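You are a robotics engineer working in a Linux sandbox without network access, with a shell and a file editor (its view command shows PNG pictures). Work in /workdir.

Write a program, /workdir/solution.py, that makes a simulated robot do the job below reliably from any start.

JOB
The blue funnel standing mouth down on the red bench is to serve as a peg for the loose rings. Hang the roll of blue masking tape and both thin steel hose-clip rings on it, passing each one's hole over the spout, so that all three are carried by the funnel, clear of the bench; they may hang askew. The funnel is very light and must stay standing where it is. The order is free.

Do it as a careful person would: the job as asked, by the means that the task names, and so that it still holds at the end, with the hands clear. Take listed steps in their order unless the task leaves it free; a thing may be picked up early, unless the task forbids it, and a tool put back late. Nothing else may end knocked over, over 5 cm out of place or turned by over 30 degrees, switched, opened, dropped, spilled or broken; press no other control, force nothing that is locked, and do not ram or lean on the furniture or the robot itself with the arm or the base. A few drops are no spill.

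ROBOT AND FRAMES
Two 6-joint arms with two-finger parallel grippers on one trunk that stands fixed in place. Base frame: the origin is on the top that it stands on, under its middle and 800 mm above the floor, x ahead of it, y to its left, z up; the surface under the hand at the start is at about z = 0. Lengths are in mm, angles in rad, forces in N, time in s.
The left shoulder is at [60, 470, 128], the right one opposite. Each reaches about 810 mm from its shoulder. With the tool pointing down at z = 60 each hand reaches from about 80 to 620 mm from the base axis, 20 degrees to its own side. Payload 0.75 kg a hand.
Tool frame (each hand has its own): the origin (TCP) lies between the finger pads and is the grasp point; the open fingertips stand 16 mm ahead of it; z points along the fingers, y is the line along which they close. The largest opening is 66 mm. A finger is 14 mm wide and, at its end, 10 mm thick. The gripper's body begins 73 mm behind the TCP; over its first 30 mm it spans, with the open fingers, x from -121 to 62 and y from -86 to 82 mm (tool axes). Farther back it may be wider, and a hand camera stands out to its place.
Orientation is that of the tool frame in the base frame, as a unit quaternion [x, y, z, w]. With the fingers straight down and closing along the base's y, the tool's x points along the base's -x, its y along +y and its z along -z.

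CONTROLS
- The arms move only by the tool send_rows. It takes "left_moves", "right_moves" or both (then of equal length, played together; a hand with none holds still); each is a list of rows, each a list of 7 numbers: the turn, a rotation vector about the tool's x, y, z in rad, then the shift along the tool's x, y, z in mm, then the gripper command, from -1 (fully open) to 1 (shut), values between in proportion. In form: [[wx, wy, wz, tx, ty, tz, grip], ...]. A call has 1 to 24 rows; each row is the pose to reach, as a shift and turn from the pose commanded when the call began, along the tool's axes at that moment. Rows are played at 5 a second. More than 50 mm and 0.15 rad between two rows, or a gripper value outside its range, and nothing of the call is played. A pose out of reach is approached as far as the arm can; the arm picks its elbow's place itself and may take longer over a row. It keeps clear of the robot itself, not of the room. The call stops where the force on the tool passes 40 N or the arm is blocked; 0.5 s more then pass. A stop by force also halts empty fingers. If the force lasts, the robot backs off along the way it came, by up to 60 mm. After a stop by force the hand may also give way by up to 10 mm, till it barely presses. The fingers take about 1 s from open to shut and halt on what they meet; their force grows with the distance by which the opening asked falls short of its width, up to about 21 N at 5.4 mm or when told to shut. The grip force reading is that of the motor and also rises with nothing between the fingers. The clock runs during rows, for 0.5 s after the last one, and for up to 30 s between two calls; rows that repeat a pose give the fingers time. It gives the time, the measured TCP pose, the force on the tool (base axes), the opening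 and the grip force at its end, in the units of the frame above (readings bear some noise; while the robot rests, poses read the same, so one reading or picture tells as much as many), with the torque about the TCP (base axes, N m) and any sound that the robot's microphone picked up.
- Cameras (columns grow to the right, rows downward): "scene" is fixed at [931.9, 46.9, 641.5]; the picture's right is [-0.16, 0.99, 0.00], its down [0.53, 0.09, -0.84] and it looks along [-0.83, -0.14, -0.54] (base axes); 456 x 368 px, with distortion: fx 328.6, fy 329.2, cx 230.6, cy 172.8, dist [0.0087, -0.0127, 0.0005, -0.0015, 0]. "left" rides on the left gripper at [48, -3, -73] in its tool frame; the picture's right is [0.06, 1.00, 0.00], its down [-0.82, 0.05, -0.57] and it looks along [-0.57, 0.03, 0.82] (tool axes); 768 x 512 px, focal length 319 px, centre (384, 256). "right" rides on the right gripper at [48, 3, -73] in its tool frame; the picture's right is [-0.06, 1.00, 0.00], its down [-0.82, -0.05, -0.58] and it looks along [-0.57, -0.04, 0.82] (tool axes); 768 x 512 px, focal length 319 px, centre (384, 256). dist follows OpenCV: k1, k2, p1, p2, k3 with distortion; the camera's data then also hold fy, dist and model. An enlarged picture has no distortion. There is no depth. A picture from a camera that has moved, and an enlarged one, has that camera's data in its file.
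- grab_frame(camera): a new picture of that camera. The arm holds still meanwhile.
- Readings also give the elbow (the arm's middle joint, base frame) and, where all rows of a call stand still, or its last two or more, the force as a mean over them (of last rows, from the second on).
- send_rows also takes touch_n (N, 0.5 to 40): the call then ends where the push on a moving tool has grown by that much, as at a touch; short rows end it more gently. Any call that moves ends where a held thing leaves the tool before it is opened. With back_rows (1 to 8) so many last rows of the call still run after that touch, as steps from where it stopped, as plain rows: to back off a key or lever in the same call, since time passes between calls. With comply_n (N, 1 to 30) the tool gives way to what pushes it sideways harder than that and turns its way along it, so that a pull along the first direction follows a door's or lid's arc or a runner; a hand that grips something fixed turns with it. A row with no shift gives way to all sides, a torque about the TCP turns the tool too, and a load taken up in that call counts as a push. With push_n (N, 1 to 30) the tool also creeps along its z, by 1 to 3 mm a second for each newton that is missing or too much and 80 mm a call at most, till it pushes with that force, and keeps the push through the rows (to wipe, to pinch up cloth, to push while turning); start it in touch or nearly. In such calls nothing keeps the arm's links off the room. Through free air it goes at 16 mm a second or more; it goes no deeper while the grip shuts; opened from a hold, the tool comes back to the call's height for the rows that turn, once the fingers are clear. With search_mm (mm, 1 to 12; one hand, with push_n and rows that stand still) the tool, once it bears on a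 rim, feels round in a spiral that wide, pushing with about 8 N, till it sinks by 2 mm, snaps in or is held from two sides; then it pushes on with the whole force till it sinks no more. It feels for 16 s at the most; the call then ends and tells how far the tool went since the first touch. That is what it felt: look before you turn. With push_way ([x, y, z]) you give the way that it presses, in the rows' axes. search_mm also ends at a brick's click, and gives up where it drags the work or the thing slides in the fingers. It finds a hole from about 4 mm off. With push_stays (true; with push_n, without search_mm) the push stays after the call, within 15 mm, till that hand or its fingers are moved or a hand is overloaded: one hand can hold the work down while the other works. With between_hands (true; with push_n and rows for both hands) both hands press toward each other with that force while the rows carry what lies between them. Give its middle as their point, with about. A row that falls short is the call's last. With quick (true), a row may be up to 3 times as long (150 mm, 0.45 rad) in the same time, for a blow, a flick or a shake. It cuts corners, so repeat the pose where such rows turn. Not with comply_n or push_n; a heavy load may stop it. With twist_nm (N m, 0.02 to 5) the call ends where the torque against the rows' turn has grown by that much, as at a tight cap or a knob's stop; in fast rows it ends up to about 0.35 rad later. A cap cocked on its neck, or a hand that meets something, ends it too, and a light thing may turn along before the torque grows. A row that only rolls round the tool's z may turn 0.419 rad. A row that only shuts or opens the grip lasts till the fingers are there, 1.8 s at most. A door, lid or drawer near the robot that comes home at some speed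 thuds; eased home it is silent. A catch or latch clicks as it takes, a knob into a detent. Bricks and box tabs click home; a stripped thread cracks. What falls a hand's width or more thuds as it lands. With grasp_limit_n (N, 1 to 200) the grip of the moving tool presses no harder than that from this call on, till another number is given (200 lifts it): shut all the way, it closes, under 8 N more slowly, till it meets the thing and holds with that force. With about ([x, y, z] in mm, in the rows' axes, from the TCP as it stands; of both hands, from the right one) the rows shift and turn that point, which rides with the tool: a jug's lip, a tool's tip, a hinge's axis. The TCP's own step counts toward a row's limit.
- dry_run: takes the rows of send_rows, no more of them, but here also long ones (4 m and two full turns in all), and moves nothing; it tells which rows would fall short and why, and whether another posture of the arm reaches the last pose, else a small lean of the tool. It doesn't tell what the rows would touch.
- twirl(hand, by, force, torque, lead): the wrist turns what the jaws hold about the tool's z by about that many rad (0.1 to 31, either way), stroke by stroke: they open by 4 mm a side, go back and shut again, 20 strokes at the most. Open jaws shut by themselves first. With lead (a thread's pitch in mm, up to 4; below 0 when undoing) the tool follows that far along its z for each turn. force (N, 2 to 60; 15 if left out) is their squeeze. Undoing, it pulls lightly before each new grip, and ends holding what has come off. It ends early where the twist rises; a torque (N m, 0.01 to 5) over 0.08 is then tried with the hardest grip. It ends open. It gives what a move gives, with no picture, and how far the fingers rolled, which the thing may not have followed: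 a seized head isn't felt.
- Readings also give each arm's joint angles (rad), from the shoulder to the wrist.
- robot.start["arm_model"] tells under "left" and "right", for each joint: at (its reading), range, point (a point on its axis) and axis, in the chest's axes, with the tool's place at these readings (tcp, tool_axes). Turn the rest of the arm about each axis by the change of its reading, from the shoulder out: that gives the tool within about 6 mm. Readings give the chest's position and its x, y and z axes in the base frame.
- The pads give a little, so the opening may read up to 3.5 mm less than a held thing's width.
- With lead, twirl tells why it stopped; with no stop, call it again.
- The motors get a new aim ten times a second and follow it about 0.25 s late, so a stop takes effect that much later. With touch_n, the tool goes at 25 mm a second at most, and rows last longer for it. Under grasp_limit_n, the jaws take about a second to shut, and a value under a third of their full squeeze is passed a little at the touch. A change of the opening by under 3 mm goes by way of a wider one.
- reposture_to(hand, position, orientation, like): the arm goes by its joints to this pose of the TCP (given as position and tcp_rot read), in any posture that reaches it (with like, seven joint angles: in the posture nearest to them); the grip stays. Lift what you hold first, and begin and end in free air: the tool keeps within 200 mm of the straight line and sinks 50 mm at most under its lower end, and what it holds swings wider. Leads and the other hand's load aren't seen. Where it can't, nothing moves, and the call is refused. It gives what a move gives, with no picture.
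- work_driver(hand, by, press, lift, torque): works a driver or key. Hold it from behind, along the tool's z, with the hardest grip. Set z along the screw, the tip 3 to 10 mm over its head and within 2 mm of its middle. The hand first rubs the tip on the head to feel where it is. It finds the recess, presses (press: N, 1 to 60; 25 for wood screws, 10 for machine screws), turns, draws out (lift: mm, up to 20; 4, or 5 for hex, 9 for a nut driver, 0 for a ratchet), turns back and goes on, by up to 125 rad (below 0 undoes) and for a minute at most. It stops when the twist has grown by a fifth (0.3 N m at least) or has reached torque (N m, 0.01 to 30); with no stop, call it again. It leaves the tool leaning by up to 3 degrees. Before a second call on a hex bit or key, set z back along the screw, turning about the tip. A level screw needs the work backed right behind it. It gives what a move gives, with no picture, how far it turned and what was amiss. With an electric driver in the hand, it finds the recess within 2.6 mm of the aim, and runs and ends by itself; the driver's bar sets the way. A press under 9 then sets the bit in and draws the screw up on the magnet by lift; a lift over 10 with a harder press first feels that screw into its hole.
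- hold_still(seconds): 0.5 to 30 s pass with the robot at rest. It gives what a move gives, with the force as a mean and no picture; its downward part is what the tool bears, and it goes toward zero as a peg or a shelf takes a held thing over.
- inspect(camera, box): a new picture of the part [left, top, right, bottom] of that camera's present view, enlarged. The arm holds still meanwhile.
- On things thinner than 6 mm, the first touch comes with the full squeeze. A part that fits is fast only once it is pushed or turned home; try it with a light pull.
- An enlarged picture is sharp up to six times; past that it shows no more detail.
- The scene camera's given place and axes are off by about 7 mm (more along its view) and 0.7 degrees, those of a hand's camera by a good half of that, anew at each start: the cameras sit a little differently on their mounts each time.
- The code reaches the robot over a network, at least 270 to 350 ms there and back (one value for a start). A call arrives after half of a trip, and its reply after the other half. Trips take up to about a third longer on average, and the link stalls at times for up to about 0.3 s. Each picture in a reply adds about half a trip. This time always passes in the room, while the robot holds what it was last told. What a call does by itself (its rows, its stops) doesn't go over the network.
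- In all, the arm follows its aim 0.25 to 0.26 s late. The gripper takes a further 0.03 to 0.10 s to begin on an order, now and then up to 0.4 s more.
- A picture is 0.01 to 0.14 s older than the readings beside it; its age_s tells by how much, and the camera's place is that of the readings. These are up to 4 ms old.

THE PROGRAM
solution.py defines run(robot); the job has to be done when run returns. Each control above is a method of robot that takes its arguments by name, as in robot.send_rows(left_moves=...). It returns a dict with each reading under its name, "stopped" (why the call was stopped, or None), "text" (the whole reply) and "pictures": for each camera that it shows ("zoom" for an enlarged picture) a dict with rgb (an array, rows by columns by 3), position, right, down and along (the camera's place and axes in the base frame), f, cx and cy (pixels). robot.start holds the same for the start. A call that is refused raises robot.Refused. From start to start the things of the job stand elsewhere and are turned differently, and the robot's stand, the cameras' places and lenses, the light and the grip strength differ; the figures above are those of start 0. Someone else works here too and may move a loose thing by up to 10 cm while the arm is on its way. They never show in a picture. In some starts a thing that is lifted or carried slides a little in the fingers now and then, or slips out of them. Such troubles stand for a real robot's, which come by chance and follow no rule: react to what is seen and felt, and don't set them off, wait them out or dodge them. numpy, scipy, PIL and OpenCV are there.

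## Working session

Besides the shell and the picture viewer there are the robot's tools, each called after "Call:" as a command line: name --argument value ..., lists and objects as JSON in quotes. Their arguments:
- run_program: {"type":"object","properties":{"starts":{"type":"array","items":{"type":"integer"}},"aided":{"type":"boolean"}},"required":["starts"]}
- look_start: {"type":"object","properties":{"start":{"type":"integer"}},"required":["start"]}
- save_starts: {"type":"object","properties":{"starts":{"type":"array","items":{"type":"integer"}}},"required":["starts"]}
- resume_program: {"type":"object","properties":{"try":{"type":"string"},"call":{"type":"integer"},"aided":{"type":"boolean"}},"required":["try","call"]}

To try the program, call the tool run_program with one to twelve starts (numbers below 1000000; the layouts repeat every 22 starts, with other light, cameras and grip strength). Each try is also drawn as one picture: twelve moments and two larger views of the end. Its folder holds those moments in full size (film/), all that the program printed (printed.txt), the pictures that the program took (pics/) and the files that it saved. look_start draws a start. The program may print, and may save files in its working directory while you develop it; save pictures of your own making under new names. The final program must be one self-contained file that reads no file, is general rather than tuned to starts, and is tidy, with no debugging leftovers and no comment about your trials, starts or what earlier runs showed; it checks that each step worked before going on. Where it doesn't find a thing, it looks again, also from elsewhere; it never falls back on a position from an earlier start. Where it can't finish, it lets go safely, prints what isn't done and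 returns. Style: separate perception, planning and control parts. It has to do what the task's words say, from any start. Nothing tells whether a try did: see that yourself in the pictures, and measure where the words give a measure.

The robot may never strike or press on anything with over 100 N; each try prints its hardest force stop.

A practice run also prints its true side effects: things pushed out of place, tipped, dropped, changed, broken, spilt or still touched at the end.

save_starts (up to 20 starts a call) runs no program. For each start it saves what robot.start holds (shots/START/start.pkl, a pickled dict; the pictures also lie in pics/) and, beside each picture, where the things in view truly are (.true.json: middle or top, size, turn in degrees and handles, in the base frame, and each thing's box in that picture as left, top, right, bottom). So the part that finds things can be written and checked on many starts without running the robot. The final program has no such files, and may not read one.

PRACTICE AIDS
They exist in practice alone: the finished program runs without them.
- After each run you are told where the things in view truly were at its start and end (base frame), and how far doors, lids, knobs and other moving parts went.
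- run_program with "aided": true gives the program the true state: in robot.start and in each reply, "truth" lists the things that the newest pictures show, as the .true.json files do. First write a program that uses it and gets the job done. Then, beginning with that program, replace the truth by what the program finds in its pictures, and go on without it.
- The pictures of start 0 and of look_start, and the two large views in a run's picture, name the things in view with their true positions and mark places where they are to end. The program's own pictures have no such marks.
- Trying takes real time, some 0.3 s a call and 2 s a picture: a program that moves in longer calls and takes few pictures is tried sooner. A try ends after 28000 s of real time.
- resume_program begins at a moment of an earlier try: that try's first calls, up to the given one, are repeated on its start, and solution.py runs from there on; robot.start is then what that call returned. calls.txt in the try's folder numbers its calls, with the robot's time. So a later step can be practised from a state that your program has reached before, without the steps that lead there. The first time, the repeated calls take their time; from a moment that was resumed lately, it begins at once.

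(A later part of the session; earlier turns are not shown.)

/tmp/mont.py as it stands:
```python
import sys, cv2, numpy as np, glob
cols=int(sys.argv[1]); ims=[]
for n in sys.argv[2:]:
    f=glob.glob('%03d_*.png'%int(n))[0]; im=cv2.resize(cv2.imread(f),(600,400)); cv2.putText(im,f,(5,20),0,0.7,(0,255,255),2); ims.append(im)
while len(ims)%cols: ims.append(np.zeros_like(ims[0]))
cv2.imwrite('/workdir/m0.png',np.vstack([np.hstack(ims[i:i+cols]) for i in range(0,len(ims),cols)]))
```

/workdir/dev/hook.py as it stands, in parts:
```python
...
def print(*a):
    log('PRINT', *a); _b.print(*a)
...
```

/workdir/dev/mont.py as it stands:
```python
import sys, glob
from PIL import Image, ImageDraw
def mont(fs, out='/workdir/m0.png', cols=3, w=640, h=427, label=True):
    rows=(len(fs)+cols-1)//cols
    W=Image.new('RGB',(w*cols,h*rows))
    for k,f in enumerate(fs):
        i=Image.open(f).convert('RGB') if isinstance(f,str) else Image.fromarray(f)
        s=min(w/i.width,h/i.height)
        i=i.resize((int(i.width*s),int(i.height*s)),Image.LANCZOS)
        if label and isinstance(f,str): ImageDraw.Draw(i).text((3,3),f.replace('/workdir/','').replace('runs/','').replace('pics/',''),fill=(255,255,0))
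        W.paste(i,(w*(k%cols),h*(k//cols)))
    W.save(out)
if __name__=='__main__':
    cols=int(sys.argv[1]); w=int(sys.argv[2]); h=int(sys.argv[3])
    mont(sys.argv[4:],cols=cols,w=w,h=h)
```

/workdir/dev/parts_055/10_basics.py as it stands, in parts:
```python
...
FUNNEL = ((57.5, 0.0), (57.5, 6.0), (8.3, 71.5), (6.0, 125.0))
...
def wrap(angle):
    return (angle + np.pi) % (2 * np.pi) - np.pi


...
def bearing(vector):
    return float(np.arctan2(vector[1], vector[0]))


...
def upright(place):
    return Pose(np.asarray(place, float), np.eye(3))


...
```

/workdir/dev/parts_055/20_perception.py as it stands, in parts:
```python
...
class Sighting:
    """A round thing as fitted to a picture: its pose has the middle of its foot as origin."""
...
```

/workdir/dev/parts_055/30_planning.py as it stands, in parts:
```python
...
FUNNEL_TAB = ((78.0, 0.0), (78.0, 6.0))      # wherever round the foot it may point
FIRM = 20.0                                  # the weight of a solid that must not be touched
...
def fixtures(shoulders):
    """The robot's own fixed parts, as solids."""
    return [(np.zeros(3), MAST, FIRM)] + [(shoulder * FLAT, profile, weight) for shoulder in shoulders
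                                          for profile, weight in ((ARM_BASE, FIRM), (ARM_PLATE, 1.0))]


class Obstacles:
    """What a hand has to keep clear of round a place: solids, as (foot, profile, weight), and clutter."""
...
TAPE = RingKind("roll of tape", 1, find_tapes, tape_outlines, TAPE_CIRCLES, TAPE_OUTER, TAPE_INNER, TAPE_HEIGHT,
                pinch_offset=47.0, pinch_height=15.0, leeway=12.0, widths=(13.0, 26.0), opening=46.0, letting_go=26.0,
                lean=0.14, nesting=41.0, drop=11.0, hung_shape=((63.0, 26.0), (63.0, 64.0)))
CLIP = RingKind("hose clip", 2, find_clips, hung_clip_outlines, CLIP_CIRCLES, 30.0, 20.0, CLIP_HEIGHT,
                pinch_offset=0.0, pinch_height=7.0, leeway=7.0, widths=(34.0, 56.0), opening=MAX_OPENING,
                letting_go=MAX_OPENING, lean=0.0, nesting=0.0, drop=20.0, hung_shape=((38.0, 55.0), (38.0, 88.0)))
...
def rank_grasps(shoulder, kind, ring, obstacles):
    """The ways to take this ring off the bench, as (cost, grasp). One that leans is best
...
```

```bash
cd /workdir/dev; cat > tplan.py <<'E'
from common import *
SH=[np.array([60.,470,128]),np.array([60.,-470,128])]
class NoClutter:
    def gaps(s,*a): return lambda p: np.full(len(p),99.)
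def obst(F):
    F=np.array([*F,0.]); return fixtures(SH)+[(F,FUNNEL,FIRM),(F,FUNNEL_TAB,1.0),(F,TAPE.hung_shape,FIRM),(F,CLIP.hung_shape,FIRM)]
if __name__=='__main__':
  for F,P in (((210,281),(150,422)),((210,281),(143,426)),((210,281),(138,428)),((243,105),(52,65)),((243,105),(45,58)),((243,105),(40,52))):
    ring=Sighting(upright([*P,0]),0.9)
    for sh in SH:
        R=sorted([(c,g) for c,g in rank_grasps(sh,CLIP,ring,Obstacles(obst(F),NoClutter(),ring.place,30)) if np.isfinite(c)],key=itemgetter(0))
        print(P,sh[1],len(R),[('%.1f'%c,'%.2f'%wrap(g.yaw-bearing(ring.place-sh)),g.pitch) for c,g in R[:4]])
E
python3 tplan.py
```

```text
(150, 422) 470.0 7 [('15.4', '0.00', -0.3), ('25.0', '-0.15', -0.3), ('25.5', '0.15', -0.3), ('31.8', '0.00', -0.42)]
(150, 422) -470.0 0 []
(143, 426) 470.0 3 [('23.0', '0.00', -0.3), ('30.7', '0.00', -0.42), ('41.1', '0.15', -0.42)]
(143, 426) -470.0 0 []
(138, 428) 470.0 1 [('33.0', '0.00', -0.42)]
(138, 428) -470.0 0 []
(52, 65) 470.0 21 [('3.2', '2.10', -0.15), ('6.3', '1.95', -0.15), ('7.6', '-0.60', 0.55), ('8.0', '-0.75', 0.55)]
(52, 65) -470.0 0 []
(45, 58) 470.0 4 [('10.1', '2.10', -0.15), ('14.1', '1.95', -0.15), ('21.9', '2.10', -0.3), ('30.3', '1.95', -0.3)]
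(45, 58) -470.0 0 []
(40, 52) 470.0 0 []
(40, 52) -470.0 0 []
```

```bash
cd /workdir; md5sum solution.py; ls dev dev/parts; ls runs | tail -15; wc -l dev/parts/*
```

```text
88bb80bd730a4dd148fd2ada33c8e1d5  solution.py
dev:
build.sh
common.py
e1.py
e2.py
e3.py
e4.py
e5.py
e6.py
ed.py
ev.py
exp_base.py
exp_side.py
fshift.py
heldnew.py
holds.py
hook.py
lib0.py
mi.py
mm.py
mont.py
mounts.pkl
parts
parts_017
parts_030
parts_032
parts_042
parts_044
parts_048hook
parts_049
parts_051
parts_055
pfit.py
picmont.py
show.py
slips.py
spouts.pkl
spouts2.pkl
spouts2a.pkl
summ.py
t1.py
t10.py
t11.py
t12.py
t129.py
t129b.py
t129c.py
t129d.py
t13.py
t14.py
t15.py
t2.py
t20.py
t21.py
t22.py
t23.py
t24.py
t25.py
t26.py
t27.py
t28.py
t29.py
t2b.py
t3.py
t30.py
t31.py
t32.py
t33.py
t34.py
t35.py
t36.py
t37.py
t38.py
t39.py
t4.py
t40.py
t41.py
t42.py
t43.py
t44.py
t45.py
t46.py
t47.py
t48.py
t49.py
t5.py
t5b.py
t6.py
t7.py
t8.py
t9.py
tfp.py
tilt.py
tl2.py
tplan.py
unused.py
v1.py
v2.py
v3.py
v4.py
v5.py
x_byfunnel.py
x_chord.py
x_guard.py
x_guard2.py
x_hook.py
x_lag.py
x_lean.py
x_resumed.py
x_stand.py
x_stand5.py
x_stand6.py
x_stand71.py

dev/parts:
10_basics.py
20_perception.py
25_finding.py
30_planning.py
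40_control.py
50_job.py
053_start129
053_start63
054_start129
054_start131
055_start132
055_start133
055_start134
055_start135
055_start136
055_start137
055_start138
055_start139
055_start140
055_start141
055_start142
  111 dev/parts/10_basics.py
  432 dev/parts/20_perception.py
  200 dev/parts/25_finding.py
  421 dev/parts/30_planning.py
  181 dev/parts/40_control.py
  507 dev/parts/50_job.py
 1852 total
```

```bash
cd /workdir/dev; cat parts/50_job.py
```

```text
# =============================================================================
# The job
# =============================================================================

ATTEMPTS = 10                        # for each ring
APPROACH = ((45, 40), (22, 15), (0, 12))   # stages: (distance short of the grasp, how far off the ring may be)


class Bench:
    """What is known of the things on the bench."""

    def __init__(self, shoulders):
        self.fixtures = fixtures(shoulders)
        self.clutter = ClutterMap()
        self.funnel = None           # the middle of its foot
        self.loose = {TAPE: [], CLIP: []}
        self.hung = {TAPE: 0, CLIP: 0}
        self.pile = np.nan           # how high over the hung tape the top clip lies
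        self.misled = []             # places where a ring that had been sighted was not found again
        self.losses = []             # places where a ring got out of the fingers

    @property
    def tip(self):
        return self.funnel + SPOUT_TOP * UP

    def missing(self, kind):
        return kind.wanted - self.hung[kind]

    def note_spout(self, view, slack):
        """Places the funnel by its spout's tip, if that shows within slack of where it was."""
        tip, eye = find_spout(view, self.tip, slack), view.camera.place
        if tip is not None:
            self.funnel = (eye + (tip - eye) * (eye[2] - SPOUT_TOP) / (eye[2] - tip[2])) * FLAT
        return tip is not None

    def on_funnel(self, ring):
        return self.funnel is not None and level_distance(ring.place, self.funnel) < 55

    def believes(self, ring):
        """Each sighting that was not borne out calls for a clearer one at that place, and a ring
        can stand on its edge only near where it fell."""
        doubts = sum(level_distance(place, ring.place) < 40 for place in self.misled)
        least = min(0.65 + 0.1 * doubts, 0.85) if ring.standing else min(0.42 + 0.04 * doubts, 0.5)
        possible = not ring.standing or any(level_distance(place, ring.place) < 200 for place in self.losses)
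        return possible and ring.support > least and not self.on_funnel(ring)

    def recall(self, kind, ring):
        """The known rings that are this one."""
        return [other for other in self.loose[kind] if level_distance(other.place, ring.place) < 40]

    def forget(self, kind, ring):
        self.loose[kind] = [other for other in self.loose[kind] if other not in self.recall(kind, ring)]

    def remember(self, kind, ring):
        ring = best_of([ring, *self.recall(kind, ring)])
        self.forget(kind, ring)
        self.loose[kind].append(ring)

    def foreseen(self):
        """The bench as it will be with the tape and a clip on the funnel."""
        later = copy(self)
        later.loose, later.hung = {TAPE: [], CLIP: self.loose[CLIP]}, {TAPE: 1, CLIP: 1}
        return later

    def obstacles(self, place, radius):
        """All but the thing that stands at this place."""
        solids = [(self.funnel, FUNNEL, FIRM), (self.funnel, FUNNEL_TAB, 1.0)]
        solids += [(self.funnel, kind.hung_shape, FIRM) for kind, count in self.hung.items() if count]
        solids += [(ring.place * FLAT, ((kind.outer, 0.0), (kind.outer, kind.height)), FIRM if kind is TAPE else 2.0)
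                   for kind, rings in self.loose.items() for ring in rings]
        solids = [solid for solid in solids if level_distance(solid[0], place) > 20]
        return Obstacles(self.fixtures + solids, self.clutter, place, radius)


class Job:
    """Hangs the rings one after the other; after any setback it lets go and starts that ring anew."""

    def __init__(self, robot):
        self.hands = [Hand(robot, side) for side in ("left", "right")]
        self.hand = self.hands[0]
        self.bench = Bench([hand.shoulder for hand in self.hands])
        self.finders = [(kind, kind.find) for kind in (TAPE, CLIP)]
        self.hold = None             # the ring in the fingers
        self.taken_from = None       # the tool's pose when it took that ring
        self.count_due = False       # whether a ring may have come onto the funnel since it was inspected
        self.shallow_holds = 0       # how many rings were laid down again for being held by their edge
        self.failed = []             # (place, yaw) of the attempts that did not get their ring; None if no yaw would do

    # ---- searching ----------------------------------------------------------

    def look_closely(self, kind, ring, slack):
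        """The ring in an enlarged picture, if it is within slack of where it was."""
        find = find_standing_clips if ring.standing else kind.find
        found = find(self.hand.look(ring.place, kind.outer + slack + 10), ring.place, slack)
        return best_of(other for other in found if level_distance(other.place, ring.place) < slack)

    def scan(self):
        """Notes what the hand sees from where it is; doubtful rings get a closer look."""
        bench, view = self.bench, self.hand.look()
        bench.clutter.add(view)
        funnel = find_funnel(view, view.bench_point(), 300)
        if funnel:
            bench.funnel = funnel.place * FLAT
        elif bench.funnel is not None:
            bench.note_spout(view, 40)
        for kind, find in (finder for finder in self.finders if bench.missing(finder[0])):
            for ring in find(view, view.bench_point(), 260):
                if ring.support < 0.65 and not bench.on_funnel(ring) and not bench.recall(kind, ring):
                    ring = self.look_closely(kind, ring, 15)
                if ring and bench.believes(ring):
                    bench.remember(kind, ring)
        return view

    def survey(self, lookouts, enough=lambda: False):
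        hand, views = self.hand, []
        for lookout in lookouts:
            if not enough():
                hand.travel(station(hand.shoulder, *lookout))
                views.append(self.scan())
        return views

    def use(self, hand):
        """Works with this hand from now on. At its first use it surveys its side of the bench."""
        if hand is not self.hand:
            self.park()
            self.hand = hand
        if hand.mount_error is None:
            hand.mount_error = mount_error(self.survey(LOOKOUTS)[::-1], hand.pose, hand.opening)

    def hands_in_turn(self):
        return sorted(self.hands, key=lambda hand: hand is not self.hand)

    def search(self, enough):
        """Looks from here, then from all lookouts of both hands, until enough() holds."""
        if not enough():
            self.scan()
        for hand in self.hands_in_turn():
            if not enough():
                surveyed = hand.mount_error is not None
                self.use(hand)
                self.survey(LOOKOUTS[::-1] * surveyed + MORE_LOOKOUTS, enough)
        return enough()

    def widen_search(self, kind):
        """From now on, looks also for clips that have come to rest on their edge; tells whether that is new."""
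        new = kind is CLIP and bool(self.bench.losses) and (CLIP, find_standing_clips) not in self.finders
        if new:
            self.finders.append((CLIP, find_standing_clips))
        return new

    def funnel_views(self):
        """Pictures from above that show the spout, taken one by one as they are asked for."""
        bench = self.bench
        for hand in self.hands_in_turn():
            for pose in overlooks(hand.shoulder, bench.tip):
                self.use(hand)
                hand.travel(pose)
                view = hand.look(bench.tip - 50 * UP, 80)
                if bench.note_spout(view, 40):
                    yield view
                else:
                    bench.note_spout(hand.look(), 130)

    def inspect_funnel(self, kind):
        """Tells whether one more ring of this kind hangs round the spout. Where a clip hides the
        one that it lies on, it tells by how much the pile has grown."""
        bench, rings = self.bench, None
        self.count_due = False
        for view in self.funnel_views():
            rings = kind.find_hung(view, bench.funnel, bench.hung[kind] + 1)
            tapes = TAPE.find_hung(view, bench.funnel, bench.hung[TAPE] if kind is CLIP else 0)
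            pile = max((ring.place[2] - tape.place[2] for ring, tape in product(rings, tapes)), default=np.nan)
            if len(rings) > bench.hung[kind] or pile > bench.pile + 0.6 * CLIP_HEIGHT:
                bench.hung[kind], bench.pile = bench.hung[kind] + 1, pile
                return True
        if rings is None:
            raise Setback("the funnel is not seen standing")
        return False

    # ---- picking ------------------------------------------------------------

    def failures(self, ring):
        """The yaws of the attempts that have failed where this ring lies."""
        return [yaw for place, yaw in self.failed if level_distance(place, ring.place) < 30]

    def grasps(self, hand, kind, ring):
        """As (cost, grasp); those like one that failed at this place cost more."""
        ranked = rank_grasps(hand.shoulder, kind, ring, self.bench.obstacles(ring.place * FLAT, kind.outer))
        yaws = [yaw for yaw in self.failures(ring) if yaw is not None]
        return [(cost + sum(3 * crowding(abs(np.sin(grasp.yaw - yaw)), 0.7) for yaw in yaws), grasp)
                for cost, grasp in ranked]

    def choose_hand(self, kind, ring):
        def cost(hand):
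            if not overlooks(hand.shoulder, self.bench.tip):
                return np.inf
            return min((cost for cost, _ in self.grasps(hand, kind, ring)), default=1e3) + 1.2 * (hand is not self.hand)

        return min(self.hands, key=cost)

    def choose_grasp(self, kind, ring, near=None):
        """The best grasp that the arm can reach; once at the ring, preferably one near the last."""
        hand = self.hand
        ranked = self.grasps(hand, kind, levelled(hand.pose, ring) if near else ring)
        if near:
            ranked = [(cost + 0.3 * abs(wrap(grasp.yaw - near.yaw)), grasp) for cost, grasp in ranked]
        for grasp in cheapest(ranked)[:60]:
            goal = grasp.aim(hand.pose, ring) if near else grasp.pose(ring.place * FLAT)
            room = hand.room_at(goal.shifted(2 * UP), hand.way_to(backed_off(goal, HOVER)), np.arange(-12.0, 17.0, 2.0))
            if np.isfinite(room):
                return replace(grasp, room=room)
        self.failed.append((ring.place, None))
        raise Setback(f"there is no way to take the {kind.name}")

    def look_again(self, kind, ring, slack):
        """A ring that leans toward the camera can seem more level than it is, so it keeps its known lean."""
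        seen = self.look_closely(kind, ring, slack)
        if seen is None:
            self.bench.misled.append(ring.place)
            raise Setback(f"the {kind.name} is not where it was")
        flattened = ring.leaning and seen.tilt < ring.tilt - 0.1
        return replace(seen, pose=Pose(seen.place, ring.pose.axes)) if flattened else seen

    def look_with_funnel(self, kind, ring):
        """Finds the ring and the funnel from one pose, so that the gap between them is known well."""
        hand, bench = self.hand, self.bench
        for pose in overlooks(hand.shoulder, (ring.place + bench.tip) / 2):
            hand.travel(pose)
            seen = bench.note_spout(hand.look(), 40) and self.look_closely(kind, ring, 40)
            if seen:
                bench.funnel = trued(hand.pose, seen, bench.tip) * FLAT
                return levelled(hand.pose, seen)
        return ring

    def hover_over(self, kind, ring):
        """Takes the hand to where its approach begins; gives the grasp, and the ring as seen from there."""
        hand, bench = self.hand, self.bench
        by_funnel = level_distance(ring.place, bench.funnel) < 160
        if by_funnel:
            ring = self.look_with_funnel(kind, ring)
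        grasp = self.choose_grasp(kind, ring)
        hand.travel(backed_off(grasp.pose(ring.place * FLAT), HOVER))
        bench.clutter.add(hand.look())
        seen = self.look_again(kind, ring, 32 if by_funnel else 50)
        if by_funnel:                # the arm's error in this posture shifts both alike
            bench.funnel = bench.funnel + (levelled(hand.pose, seen).place - ring.place) * FLAT
        grasp = self.choose_grasp(kind, seen, near=grasp)
        hand.set_opening(kind.opening)
        hover = grasp.stage(hand.shoulder, grasp.aim(hand.pose, seen), HOVER)
        if (separation(hand.pose, hover) > [50, 0.4]).any():
            hand.travel(hover)
        else:
            hand.move(hover)
        return grasp, seen

    def approach(self, grasp, ring):
        """Comes down round the ring in stages, aiming anew from a picture at each; gives the ring."""
        hand, kind = self.hand, grasp.kind
        for back, slack in APPROACH:
            ring = self.look_again(kind, ring, slack)
            hand.move(grasp.stage(hand.shoulder, grasp.aim(hand.pose, ring), back), step=15, tolerance=2.5 + back / 10)
        for _ in range(2):
            ring = self.look_again(kind, ring, 12)
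            goal = grasp.aim(hand.pose, ring)
            if separation(hand.pose, goal)[0] < 3.5 or hand.pressing and grasp.can_close(hand.pose, ring):
                break
            if grasp.room < ARM_LAG + 4:
                hand.edge_in(goal)
            else:
                hand.move(goal.shifted(4 * UP * hand.pressing), tolerance=2.5)
        if not grasp.can_close(hand.pose, ring):
            raise Setback(f"the fingers do not get round the {kind.name}")
        hand.ease_off()
        return ring

    def pick(self, kind, ring):
        """Takes the ring off the bench, and checks how it is held."""
        self.use(self.choose_hand(kind, ring))
        hand = self.hand
        self.bench.forget(kind, ring)
        grasp, ring = self.hover_over(kind, ring)
        self.failed.append((ring.place, grasp.yaw))
        ring = self.approach(grasp, ring)
        held = hand.pose.inverse() @ ring.pose
        self.taken_from = hand.pose
        self.hold = Hold(kind, held.shifted([0.0, grasp.offset - held.place[1], 0.0]))
        hand.set_opening(kind.widths[0] - 4)
        hand.move(toward(hand.shoulder, backed_off(hand.pose, 35), min(grasp.room - 15, 0)), step=10)
        self.check_hold()
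        self.failed.pop()
        if self.hold.bite < 3 and self.shallow_holds < 2:
            self.shallow_holds += 1
            raise Setback(f"the {kind.name} is held only by its edge")

    def tip_over(self, clip):
        """Lays a clip that stands on its edge flat, with a stroke of the shut fingers."""
        self.use(self.choose_hand(CLIP, clip))
        hand, bench = self.hand, self.bench
        bench.forget(CLIP, clip)
        strokes = cheapest(rank_strokes(hand.shoulder, clip, bench.obstacles(clip.place * FLAT, CLIP.outer)))
        if not strokes:
            raise Setback("there is no way to tip the standing clip over")
        hand.travel(backed_off(strokes[0][0], HOVER))
        shift = (self.look_again(CLIP, clip, 50).place - clip.place) * FLAT
        bench.misled.append(clip.place)
        hand.set_opening(0.0)
        for pose in (backed_off(strokes[0][0], 45), *strokes[0]):
            hand.move(pose.shifted(shift), step=8)
        self.let_go()

    def holds_something(self):
        return self.hold is not None and self.hold.kind.widths[0] < self.hand.opening < self.hold.kind.widths[1]

    def check_hold(self, view=None):
        """Measures how the ring sits in the fingers now."""
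        hand, kind = self.hand, self.hold.kind
        if not self.holds_something():
            raise Setback(f"the {kind.name} is not in the fingers")
        view = view or hand.look(hand.pose.to_base(self.hold.middle), kind.outer + 15)
        ring = find_held(view, kind.circles, hand.pose @ self.hold.pinch, hand.pose @ self.hold.ring)
        if ring is None:
            raise Setback(f"the {kind.name} is not seen in the fingers")
        self.hold = Hold(kind, hand.pose.inverse() @ ring.pose)

    # ---- hanging ------------------------------------------------------------

    def release_depth(self):
        """How far under the spout's tip the held ring's middle is to be let go."""
        kind = self.hold.kind
        return SPOUT_TOP - seat_height(kind.hole) - kind.height / 2 - kind.drop - CLIP_HEIGHT * self.bench.hung[CLIP]

    def choose_carry(self):
        hand, bench = self.hand, self.bench
        obstacles = bench.obstacles(bench.funnel, TAPE_OUTER + 20)
        for axes in cheapest(rank_carries(hand.shoulder, self.hold, bench.tip, self.release_depth(), obstacles))[:15]:
            high, low = (self.hold.tool_for(axes, bench.tip + rise * UP) for rise in (60, -self.release_depth()))
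            if all(hand.reachable(hand.way_to(high), [low])):
                return axes
        raise Setback(f"the {self.hold.kind.name} cannot be brought over the spout as it is held")

    def vantage(self, axes, tip, height, margin, choice):
        hand = self.hand
        return vantages(hand.shoulder, hand.lens, self.hold, hand.opening, axes, tip, height, margin)[choice]

    def carry_to_spout(self):
        """Takes the ring to where the spout's tip shows below it; gives the tool's axes."""
        hand, bench, misses = self.hand, self.bench, 0
        for _ in range(5):
            axes = self.choose_carry()
            planned = self.hold.askew(axes)
            hand.travel(self.vantage(axes, bench.tip, 50 + self.hold.kind.height / 2, 28, misses), step=30)
            view = hand.look()
            self.check_hold(view)
            if not bench.note_spout(view, 130 if misses else 50):
                misses += 1
            elif self.hold.askew(axes) < planned + 0.15:
                return axes
        raise Setback("the spout is not seen")

    def check_ring_and_spout(self, tip, slack):
        """Measures both in one picture; gives the tip, or None where it does not show."""
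        hand = self.hand
        middle = hand.pose.to_base(self.hold.middle)
        view = hand.look(middle, max(self.hold.kind.outer + 20, level_distance(middle, tip) + slack + 10))
        self.check_hold(view)
        seen = find_spout(view, tip, slack)
        return seen if seen is not None and abs(seen[2] - SPOUT_TOP) < 15 else None

    def close_in(self, axes, tip):
        """Brings the ring close over the tip, to where that shows, and measures both; gives the tip."""
        hand, kind = self.hand, self.hold.kind
        for choice in range(4):
            height = kind.height / 2 + kind.outer * np.sin(self.hold.askew(axes)) + 14
            hand.come_down(self.vantage(axes, tip, height, 18, choice), step=12, tolerance=4)
            seen = self.check_ring_and_spout(tip, 20)
            if seen is not None:
                hand.come_down(self.hold.tool_for(axes, seen + (height - 6) * UP), step=8, tolerance=2.5)
                return seen
        raise Setback("the spout is not where it was")

    def hang(self):
        """Passes the held ring over the spout, lowers it nearly to its seat and lets it go."""
        hand, kind = self.hand, self.hold.kind
        axes = self.carry_to_spout()
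        self.count_due = True
        tip = self.close_in(axes, self.bench.tip)
        hand.move(self.hold.tool_for(axes, tip - (kind.height / 2 + 4) * UP), step=10, tolerance=2.5)
        if hand.pressing:
            raise Setback(f"the {kind.name} meets something on its way over the spout")
        seen = self.check_ring_and_spout(tip, 10)
        tip = tip if seen is None else seen
        if level_distance(hand.pose.to_base(self.hold.middle), tip) > kind.hole - FUNNEL[-1][0]:
            raise Setback(f"the {kind.name} is not round the spout")
        hand.move(self.hold.tool_for(axes, tip - self.release_depth() * UP), step=8)
        self.let_go()

    # ---- letting go ---------------------------------------------------------

    def let_go(self):
        hand = self.hand
        if self.hold:
            hand.set_opening(max(self.hold.kind.letting_go, hand.opening + 6))
            self.hold = None
        hand.rise()
        hand.set_opening(MAX_OPENING)

    def put_down(self):
        """Lays the held ring on a clear spot, and lets it go."""
        hand, hold = self.hand, self.hold
        near = self.taken_from.to_base(hold.middle) * FLAT
        ranked = rank_rests(hand.shoulder, hold, near, self.bench.obstacles(near, hold.kind.outer))
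        rest = cheapest(ranked + [(1e3, self.taken_from)])[0]
        hand.travel(backed_off(rest, HOVER), step=30)
        hand.move(backed_off(rest, 30), step=15)
        hand.move(rest, step=10)
        self.bench.remember(hold.kind, Sighting(upright(rest.to_base(hold.middle) * FLAT), 0.5))
        self.count_due = False
        self.let_go()

    def recover(self):
        """Leaves the hand empty, open and high, whatever it was doing."""
        if self.hold and not self.holds_something():
            self.bench.losses.append(self.hand.pose.place)
        for _ in range(3):
            try:
                return self.put_down() if self.holds_something() else self.let_go()
            except Setback as setback:
                print(f"While letting go: {setback}.")
        return self.let_go()

    def park(self):
        self.hand.travel(station(self.hand.shoulder, *PARKING))

    # ---- the whole job ------------------------------------------------------

    def urgency(self, ring):
        """Rings near the funnel come first, while it is slimmer; those that gave trouble come last."""
        return level_distance(ring.place, self.bench.funnel) + 200 * (len(self.failures(ring)) - ring.support)

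    def hang_next(self, kind):
        """One attempt at hanging a ring of this kind; False if none is missing or to be found."""
        bench = self.bench
        if self.count_due:
            self.inspect_funnel(kind)
        if not bench.missing(kind):
            return False
        if not self.search(lambda: bench.loose[kind]):
            return self.inspect_funnel(kind) or self.widen_search(kind)
        ring = min(bench.loose[kind], key=self.urgency)
        if ring.standing:
            self.tip_over(ring)
            return True
        self.pick(kind, ring)
        self.hang()
        if not self.inspect_funnel(kind):
            raise Setback(f"the {kind.name} is not seen on the funnel")
        return True

    def hemmed_in(self, ring):
        """Whether this clip would be much harder to take with the other rings on the funnel."""
        now, later = (min(cost for hand in self.hands for cost, _ in
                          rank_grasps(hand.shoulder, CLIP, ring, bench.obstacles(ring.place * FLAT, CLIP.outer)))
                      for bench in (self.bench, self.bench.foreseen()))
        return later > now + 3

    def free_next(self):
        """One attempt at moving a hemmed-in clip to a clear spot; False if there is none."""
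        loose = self.bench.loose
        self.search(lambda: len(loose[CLIP]) >= CLIP.wanted)
        ring = next(filter(self.hemmed_in, loose[CLIP]), None)
        if ring:
            self.pick(CLIP, ring)
            self.put_down()
        return ring is not None

    def repeat(self, attempt, times):
        """Makes the attempt again and again, till it tells that there is nothing left for it."""
        for _ in range(times):
            try:
                if not attempt():
                    break
            except Setback as setback:
                print(f"Trying again: {setback}.")
                self.recover()

    def run(self):
        bench = self.bench
        try:
            self.use(self.hand)
            if self.search(lambda: bench.funnel is not None):
                self.repeat(self.free_next, ATTEMPTS)
                for kind in (TAPE, CLIP):
                    self.repeat(partial(self.hang_next, kind), ATTEMPTS * kind.wanted)
            else:
                print("The funnel was not found.")
            self.park()
        except Setback as setback:
            print(f"Giving up: {setback}.")
        for kind in bench.hung:
            state = "Not done" if bench.missing(kind) else "Done"
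            print(f"{state}: {kind.name}, {bench.hung[kind]} of {kind.wanted} seen hanging on the funnel.")


def run(robot):
    Job(robot).run()
```

```bash
cd /workdir/dev; cat parts/30_planning.py
```

```text
# =============================================================================
# Planning
# =============================================================================

# ---- the arm ----------------------------------------------------------------

UPPER_ARM, FOREARM, WRIST_TO_TCP = 305.9, 300.0, 200.0
TOOL_ON_WRIST = Pose(np.array([WRIST_TO_TCP, 0.0, 0.0]), turn([0.0, np.pi / 2, 0.0]))
TRAVEL_HEIGHT = 200.0                # of the TCP: a held ring then clears the spout
KNUCKLES = np.array([[0.0, -40.0, -46.0], [0.0, 40.0, -46.0]])   # in the tool frame
KEEP_OUT = 132.0                     # the robot keeps the knuckles' command this far from the waist's axis
ARM_LAG = 9.0                        # by which the tool stays short of its command there


def wrist_of(tool):
    return tool.to_base([0.0, 0.0, -WRIST_TO_TCP])


def spare_reach(shoulder, wrists):
    """How much farther the arm could stretch than to these places of its wrist."""
    return UPPER_ARM + FOREARM - np.linalg.norm(wrists - shoulder, axis=-1)


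def joints_of(shoulder, tool):
    """Waist, shoulder, elbow, forearm roll, wrist bend and wrist roll, with the elbow up."""
    reach = wrist_of(tool) - shoulder
    span = np.linalg.norm(reach)
    lift, fold = np.arccos(np.clip([(span ** 2 + UPPER_ARM ** 2 - FOREARM ** 2) / (2 * span * UPPER_ARM),
                                    (span ** 2 - UPPER_ARM ** 2 - FOREARM ** 2) / (2 * UPPER_ARM * FOREARM)], -1, 1))
    lift += np.arcsin(reach[2] / span)
    forearm = turn([0, 0, bearing(reach)]) @ turn([0, fold - lift, 0])
    wrist = Rotation.from_matrix(forearm.T @ tool.axes @ TOOL_ON_WRIST.axes.T).as_euler("XYX")
    return np.r_[bearing(reach), -lift, fold, wrist]


def frames_of(shoulder, joints):
    """The frames at the elbow, the wrist and the tool."""
    upper_arm = Pose(shoulder, turn([0, 0, joints[0]]) @ turn([0, joints[1], 0]))
    elbow = upper_arm @ Pose(np.array([UPPER_ARM, 0.0, 0.0]), turn([0, joints[2], 0]))
    wrist = elbow @ Pose(np.array([FOREARM, 0.0, 0.0]), Rotation.from_euler("XYX", joints[3:]).as_matrix())
    return elbow, wrist, wrist @ TOOL_ON_WRIST


def backed_off(tool, distance):
    return tool.shifted(-distance * tool.axes[:, 2])


def toward(shoulder, tool, distance):
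    return tool.shifted(distance * unit((shoulder - tool.place) * FLAT))


def leaned(tool, angle):
    """The tool with its fingers swung about their tips by this much more pitch."""
    axes = tool.axes @ turn([0.0, -angle, 0.0])
    return Pose(tool.place + FINGERTIP * (tool.axes - axes)[:, 2], axes)


def raised(tool, height=TRAVEL_HEIGHT):
    return tool.shifted(max(height - tool.place[2], 0.0) * UP)


# ---- paths ------------------------------------------------------------------

def separation(a, b):
    """The distance and the angle between two poses."""
    return np.array([np.linalg.norm(b.place - a.place), np.linalg.norm(rotvec_of(a.axes.T @ b.axes))])


def blend(a, b, share):
    return Pose(a.place + share * (b.place - a.place), a.axes @ turn(share * rotvec_of(a.axes.T @ b.axes)))


def eased(extent, step):
    """Shares of a move of this distance and angle at which to set rows: it starts and ends slowly."""
    count = int(np.ceil(1.5 * max(extent[0] / step, extent[1] / 0.12, 1e-3)))
    shares = np.linspace(0, 1, count + 1)[1:]
    return shares ** 2 * (3 - 2 * shares)


def straight(start, goal, step):
    return [blend(start, goal, share) for share in eased(separation(start, goal), step)]


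def route(shoulder, start, goal, step):
    """Up to the travel height, over by the joints, and down."""
    first, last = joints_of(shoulder, raised(start)), joints_of(shoulder, raised(goal))

    def on_the_way(share):
        return raised(frames_of(shoulder, first + share * (last - first))[2])

    probes = [on_the_way(share) for share in np.linspace(0, 1, 7)]
    extent = sum(separation(a, b) for a, b in zip(probes, probes[1:]))
    return (straight(start, raised(start), step) + [on_the_way(share) for share in eased(extent, step)]
            + straight(raised(goal), goal, step))


# Where a hand looks from: (radius, azimuth toward the other arm, height, yaw from that azimuth, pitch).
LOOKOUTS = ((220, 0.25, 240, 0.0, -0.5), (220, 0.9, 230, 0.0, -0.5), (220, 1.45, 230, 0.0, -0.5),
            (300, 1.35, 270, 0.0, -0.1), (370, 1.15, 270, -0.85, -0.1), (490, 1.25, 230, 0.0, 0.25))
MORE_LOOKOUTS = ((430, 0.85, 300, 0.0, 0.1), (380, 0.35, 310, 0.0, 0.0), (300, -0.3, 310, 0.0, -0.2),
                 (240, 0.55, 280, 0.5, -0.4), (240, 1.2, 260, -0.5, -0.4), (330, 1.7, 280, -0.5, -0.1))
PARKING = (280, 0.3, 300, 0.0, 0.0)


def station(shoulder, radius, azimuth, height, yaw, pitch):
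    inward = -np.sign(shoulder[1])
    place = shoulder * FLAT + radius * heading(inward * azimuth) + height * UP
    return Pose(place, tool_axes(inward * (azimuth + yaw), pitch))


# ---- what is in the way -----------------------------------------------------

ARM_BASE = ((72.0, 0.0), (72.0, 78.0), (50.0, 82.0), (50.0, 160.0))
ARM_PLATE = ((106.0, 0.0), (106.0, 11.0))
MAST = ((50.0, 0.0), (50.0, 45.0), (40.0, 50.0), (40.0, 85.0), (22.0, 90.0), (22.0, 450.0))
FUNNEL_TAB = ((78.0, 0.0), (78.0, 6.0))      # wherever round the foot it may point
FIRM = 20.0                                  # the weight of a solid that must not be touched


def gripper_points(opening):
    """Points on the surface of the fingers, the rail and the cameras, in the tool frame."""
    points = []
    for z, back, front, thickness in ((16, -3, 9, 3), (0, -8, 12, 10), (-20, -15, 14, 18),
                                      (-40, -24, 22, 26), (-60, -28, 29, 29)):
        points += product((back, front), np.outer((-1, 1), (opening / 2, opening / 2 + thickness)).flat, [z])
    points += product(np.linspace(-38, 30, 5), np.linspace(-84, 84, 12), [-74])
    points += product(np.linspace(-122, -52, 6), np.linspace(-24, 24, 4), [-95])
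    points += product([-122], np.linspace(-24, 24, 4), (-110, -125, -140))
    points += product((45, 62), (-10, 10), [-79])
    return np.array(points, float)


def gap_to(points, foot, profile):
    """The least distance from the points to an upright round solid; zero inside it, 50 at most."""
    radii, heights = np.transpose(profile)
    levels = np.linspace(heights[0], heights[-1], int(np.ptp(heights) / 4) + 2)
    distances = np.hypot(*(points - foot)[:, :2].T)
    near = distances < radii.max() + 50
    outside = np.maximum(distances[near, None] - np.interp(levels, heights, radii), 0)
    return np.hypot(outside, points[near, 2:] - levels).min(initial=50.0)


def crowding(gap, wanted):
    """A cost that grows from 0, at the gap wanted, to 1 at none."""
    return np.maximum(1 - gap / wanted, 0.0) ** 2


def base_room(shoulder, tool):
    """About how much nearer to the arm's own base the robot would let the tool come."""
    return min(level_distance(knuckle, shoulder) for knuckle in tool.to_base(KNUCKLES)) - KEEP_OUT


def posture_cost(shoulder, tool):
    """How awkward this pose of the tool is for the arm; infinite if out of its reach."""
    slack = spare_reach(shoulder, wrist_of(tool))
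    joints, room = joints_of(shoulder, tool), base_room(shoulder, tool)
    if slack < 10 or abs(joints[3]) > 1.2 or not 0.25 < joints[4] < 2.1 or abs(joints[5]) > 2.5:
        return np.inf
    elbow, wrist, _ = frames_of(shoulder, joints)
    if room < -12 or level_distance(wrist.place, shoulder) < 110:
        return np.inf
    mast_gap = gap_to(np.linspace(elbow.place, wrist.place, 12), np.zeros(3), np.add(MAST, (35.0, 0.0)))
    return crowding(slack, 70) + 5 * crowding(room, 18) + FIRM * crowding(mast_gap, 40) + 0.08 * joints[5] ** 2


def fixtures(shoulders):
    """The robot's own fixed parts, as solids."""
    return [(np.zeros(3), MAST, FIRM)] + [(shoulder * FLAT, profile, weight) for shoulder in shoulders
                                          for profile, weight in ((ARM_BASE, FIRM), (ARM_PLATE, 1.0))]


class Obstacles:
    """What a hand has to keep clear of round a place: solids, as (foot, profile, weight), and clutter."""

    def __init__(self, solids, clutter, place, radius):
        self.solids = [solid for solid in solids if level_distance(solid[0], place) < 400]
        self.clutter_gaps = clutter.gaps(place, radius)

    def cost(self, points):
        """The clutter's height is not known: the higher a point is, the less likely it is met."""
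        heights = points[:, 2]
        risk = (crowding(self.clutter_gaps(points), np.interp(heights, (10, 25), (15, 35)))
                * np.interp(heights, (10, 25, 70, 95, 200, 240), (0.4, 1, 1, 0.06, 0.04, 0)))
        gaps = [(gap_to(points, foot, profile), weight) for foot, profile, weight in self.solids]
        if any(gap < 4 and weight == FIRM for gap, weight in gaps):
            return np.inf
        return 6 * risk.max() + 50 * risk.mean() + sum(weight * crowding(gap, 25) for gap, weight in gaps)


# ---- holding the rings ------------------------------------------------------

PAD = np.array([2.5, 0.0, 11.0])     # the part of the pads that takes a ring, in the tool frame
HOVER = 110.0                        # how far back along the fingers an approach begins
YAWS = np.linspace(-2.1, 2.1, 29)    # of the tool, from the way the arm points
PLUMB_PITCH = -0.37                  # at which the camera is straight above what it overlooks
PITCHES = (0.0, -0.15, 0.18, -0.3, 0.3, -0.42, 0.42, -0.55, 0.55, -0.68)


@dataclass(frozen=True)
class RingKind:
    """What is known of a kind of ring, and how it is held and hung."""
    name: str
    wanted: int
    find: Callable
    hung_outlines: Callable
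    circles: tuple
    outer: float
    hole: float
    height: float
    pinch_offset: float              # from its middle to between the pads
    pinch_height: float              # from its foot to the middle of the pads
    leeway: float                    # how far to the front or back of the pads it may lie as they close
    widths: tuple                    # the least and the greatest opening that holding it gives
    opening: float                   # with which the fingers come down round it
    letting_go: float                # the opening with which they leave it on the funnel
    lean: float                      # how far it leans when hung, for a finger to clear the spout
    nesting: float                   # how far off the funnel's axis it sits, for each rad that it leans
    drop: float                      # how far over its seat it is let go
    hung_shape: tuple                # the room that it may take up round the funnel's axis

    def middle(self, ring):
        return ring.to_base(self.height / 2 * UP)

    def find_hung(self, view, funnel, most):
        heights = seat_height(self.hole) + self.height * np.arange(self.wanted)
        return find_hung(view, self.hung_outlines, funnel, self.hole, heights, most)


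TAPE = RingKind("roll of tape", 1, find_tapes, tape_outlines, TAPE_CIRCLES, TAPE_OUTER, TAPE_INNER, TAPE_HEIGHT,
                pinch_offset=47.0, pinch_height=15.0, leeway=12.0, widths=(13.0, 26.0), opening=46.0, letting_go=26.0,
                lean=0.14, nesting=41.0, drop=11.0, hung_shape=((63.0, 26.0), (63.0, 64.0)))
CLIP = RingKind("hose clip", 2, find_clips, hung_clip_outlines, CLIP_CIRCLES, 30.0, 20.0, CLIP_HEIGHT,
                pinch_offset=0.0, pinch_height=7.0, leeway=7.0, widths=(34.0, 56.0), opening=MAX_OPENING,
                letting_go=MAX_OPENING, lean=0.0, nesting=0.0, drop=20.0, hung_shape=((38.0, 55.0), (38.0, 88.0)))


def hand_lean(ring):
    """The turn that the hand's own error gives to what it sees; only a level ring shows it."""
    return np.eye(3) if ring.leaning else turn_between(UP, ring.axis)


def trued(tool, ring, point):
    """Where a point seen from the tool lies without the hand's lean."""
    return tool.place + (point - tool.place) @ hand_lean(ring)


def levelled(tool, ring):
    return replace(ring, pose=Pose(trued(tool, ring, ring.place), hand_lean(ring).T @ ring.pose.axes))


@dataclass(frozen=True)
class Grasp:
    """A way to take a ring: the tool's yaw and pitch, and how far along its y the middle lies."""
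    kind: RingKind
    yaw: float
    pitch: float
    offset: float
    room: float = np.inf             # how much nearer to the arm's base the tool could be commanded

    def pose(self, foot):
        axes = tool_axes(self.yaw, self.pitch)
        height = self.kind.pinch_height + 3 * abs(np.sin(self.pitch))
        pads = foot + height * UP - self.offset * axes[:, 1]
        return Pose(pads - axes @ PAD, axes)

    def aim(self, tool, ring):
        """The pose to be read at the grasp, for a ring as seen from the tool."""
        rise = self.kind.pinch_height * UP
        goal = self.pose(trued(tool, ring, ring.pose.to_base(rise)) - rise)
        return Pose(goal.place, hand_lean(ring) @ goal.axes)

    def stage(self, shoulder, goal, back):
        """The pose this far before the goal; by the arm's own base it keeps farther out."""
        return toward(shoulder, backed_off(goal, back), min(self.room - ARM_LAG - min(back / 4, 6), 0))

    def can_close(self, tool, ring):
        """Whether the ring lies between the fingers well enough, with the tool where it is."""
        off = self.aim(tool, ring).place - tool.place
        return (abs(off @ heading(self.yaw)) < self.kind.leeway and abs(off @ tool.axes[:, 1]) < 9
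                and max(-off[2], off @ tool.axes[:, 2]) < 2.5 + self.kind.height / 4)


def approach_cost(shoulder, tool, points, obstacles):
    """The cost of bringing the tool, with these points on it, down to this pose along its fingers."""
    cost = max(posture_cost(shoulder, pose) for pose in (tool, raised(backed_off(tool, HOVER))))
    if np.isfinite(cost):
        cost += obstacles.cost(np.vstack([backed_off(tool, back).to_base(points) for back in (0, 25, 50, 80, HOVER)]))
    return cost


def rank_grasps(shoulder, kind, ring, obstacles):
    """The ways to take this ring off the bench, as (cost, grasp). One that leans is best
    taken across its slope, with the fingers along its axis."""
    foot, slope, ranked = ring.place * FLAT, ring.axis * ring.leaning, []
    points = gripper_points(kind.opening)
    sides = (-1.0, 1.0) if kind.pinch_offset else (0.0,)
    for yaw, pitch, side in product(bearing(foot - shoulder) + YAWS, PITCHES, sides):
        across = 0.0 if ring.housing is None else ring.housing @ heading(yaw + np.pi / 2)
        bulge = np.clip((abs(across) - 0.5) / 0.3, 0, 1) * np.sign(across) * HOUSING_BULGE
        grasp = Grasp(kind, yaw, pitch, side * kind.pinch_offset - bulge / 2)
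        cost = (2.5 * (pitch + slope @ heading(yaw)) ** 2 + 60 * (slope @ heading(yaw + np.pi / 2)) ** 2
                + min(abs(across) / 0.7, 1.0) ** 4)
        ranked.append((cost + approach_cost(shoulder, grasp.pose(foot), points, obstacles), grasp))
    return ranked


def rank_strokes(shoulder, clip, obstacles):
    """Strokes of the shut fingers that tip over a clip standing on its edge, as (cost, (from, to))."""
    crown, points, ranked = clip.place * FLAT + 24 * UP, gripper_points(0.0), []
    for way, yaw, pitch in product((-1, 1), bearing(crown - shoulder) + YAWS[::2], PITCHES):
        axes = tool_axes(yaw, pitch)
        stroke = [Pose(crown + way * shift * clip.axis * FLAT - FINGERTIP * axes[:, 2], axes) for shift in (-36, 24)]
        cost = 2.5 * pitch ** 2 + sum(approach_cost(shoulder, tool, points, obstacles) for tool in stroke)
        ranked.append((cost, stroke))
    return ranked


@dataclass(frozen=True)
class Hold:
    """A ring in the fingers; its pose is in the tool frame."""
    kind: RingKind
    ring: Pose

    @property
    def middle(self):
        return self.kind.middle(self.ring)

    @property
    def bite(self):
        """How far the fingertips reach past the ring's top."""
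        return FINGERTIP - self.ring.to_base(self.kind.height * UP)[2]

    @property
    def pinch(self):
        """The frame, z up the fingers, where the line between the pads meets the ring's axis."""
        return Pose(PAD + [0.0, np.sign(self.ring.place[1]) * self.kind.pinch_offset, 0.0], TOOL_DOWN)

    def askew(self, axes):
        return angle_between(axes @ self.ring.axes[:, 2], UP)

    def tool_for(self, axes, point):
        """The pose of the tool that puts the ring round this point of the funnel's axis."""
        nested = point + self.kind.nesting * (axes @ self.ring.axes[:, 2]) * FLAT
        return Pose(nested - axes @ self.middle, axes)


def rank_carries(shoulder, hold, tip, depth, obstacles):
    """The tool's axes for lowering a held ring to this depth under the spout's tip, as (cost, axes)."""
    points, ranked = gripper_points(hold.kind.letting_go), []
    roll = hold.kind.lean * np.sign(hold.ring.place[1])
    for yaw, pitch in product(bearing(tip - shoulder) + YAWS, np.linspace(-0.7, 0.5, 13)):
        axes, askew = tool_axes(yaw, pitch, roll), hold.askew(tool_axes(yaw, pitch))
        low, high = hold.tool_for(axes, tip - depth * UP), raised(hold.tool_for(axes, tip + 60 * UP))
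        cost = max(posture_cost(shoulder, pose) for pose in (low, high)) if askew < 0.7 else np.inf
        if np.isfinite(cost):
            cost += 10 * askew ** 2 + 3 * max(pitch, 0) ** 2 + 0.5 * pitch ** 2
            ranked.append((cost + obstacles.cost(low.to_base(points)), axes))
    return ranked


def sight_margins(lens, hold, opening, points):
    """How far each of these points (tool frame) is from being hidden by the fingers or the held ring."""
    kind, pixels = hold.kind, np.clip(lens.project(points), 0, lens.size - 1).astype(int)
    shapes = [*ring_facets(lens, hold.ring, (kind.hole, kind.circles[0][0] + 1), kind.height),
              *lens.finger_wedges(upright(np.zeros(3)), opening)]
    margins = np.c_[distance_from(lens, shapes)[pixels[:, 1], pixels[:, 0]], pixels, lens.size - 1 - pixels]
    return margins.min(1) / [lens.scale_at(point) for point in points]


def vantages(shoulder, lens, hold, opening, axes, tip, height, margin):
    """Poses with a held ring this high over the spout's tip that leave the tip in view with
    about this margin; the best comes first, and no two are alike."""
    tool, shifts = hold.tool_for(axes, tip + height * UP), plane_grid(np.zeros(2), 60, 4.0).reshape(-1, 3)
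    slants = np.arccos(unit(tool.to_base(lens.camera.place) + shifts - tip)[:, 2])
    margins = sight_margins(lens, hold, opening, tool.to_local(tip - shifts))
    slack = spare_reach(shoulder, wrist_of(raised(tool)) + shifts)
    costs = slants + 0.008 * np.linalg.norm(shifts, axis=1) + 3 * crowding(margins, margin) + 6 * crowding(slack, 40)
    return [tool.shifted(shift) for shift in peaks(-costs, shifts, -np.inf, 14, 5)]


def overlooks(shoulder, point):
    """Poses in different yaws from which a hand has this point in view, the steepest view first."""
    sight, ranked = np.array([-15.0, 0.0, 90.0]), []
    for yaw in bearing(point - shoulder) + np.array([0.0, -1.4, 1.4]):
        poses = [raised(Pose(point - axes @ sight, axes)) for axes in (tool_axes(yaw, pitch) for pitch in PITCHES)]
        costs = [posture_cost(shoulder, pose) + 2 * (pitch - PLUMB_PITCH) ** 2 for pitch, pose in zip(PITCHES, poses)]
        ranked.append((min(costs), poses[np.argmin(costs)]))
    return cheapest(ranked)


def clear_spots(shoulder, kind, near, obstacles):
    """Places on the bench, the nearer the better, from which a ring would be easy to take again."""
    spots = plane_grid(near, 264, 12.0).reshape(-1, 3)

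    def distances(point):
        return np.linalg.norm((spots - point) * FLAT, axis=1)

    gaps = np.min([distances(foot) - profile[0][0] for foot, profile, _ in obstacles.solids], 0, initial=np.inf)
    costs = (0.002 * distances(near) + crowding(520 - distances(shoulder), 150) + 2 * crowding(gaps - kind.outer, 90)
             + 6 * crowding(obstacles.clutter_gaps(spots) - kind.outer, 40))
    return peaks(-costs, spots, -np.inf, 40, 5)


def rank_rests(shoulder, hold, near, obstacles):
    """Poses for laying a held ring on a clear spot, as (cost, pose)."""
    rim = hold.ring.to_base(circle(hold.kind.outer, 0.0, full_turn(24))[0])
    points, ranked = np.vstack([gripper_points(hold.kind.opening), rim]), []
    for rank, spot in enumerate(clear_spots(shoulder, hold.kind, near, obstacles)):
        for yaw, pitch in product(bearing(spot - shoulder) + YAWS[::2], PITCHES):
            axes = tool_axes(yaw, pitch)
            tool = Pose(spot - axes @ hold.middle * FLAT + (8 - min(points @ axes[2])) * UP, axes)
            cost = 0.3 * rank + 8 * hold.askew(axes) ** 2
            ranked.append((cost + approach_cost(shoulder, tool, points, obstacles), tool))
    return ranked


def cheapest(ranked):
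    """The feasible choices among (cost, choice), cheapest first."""
    return [choice for cost, choice in sorted(ranked, key=itemgetter(0)) if np.isfinite(cost)]
```

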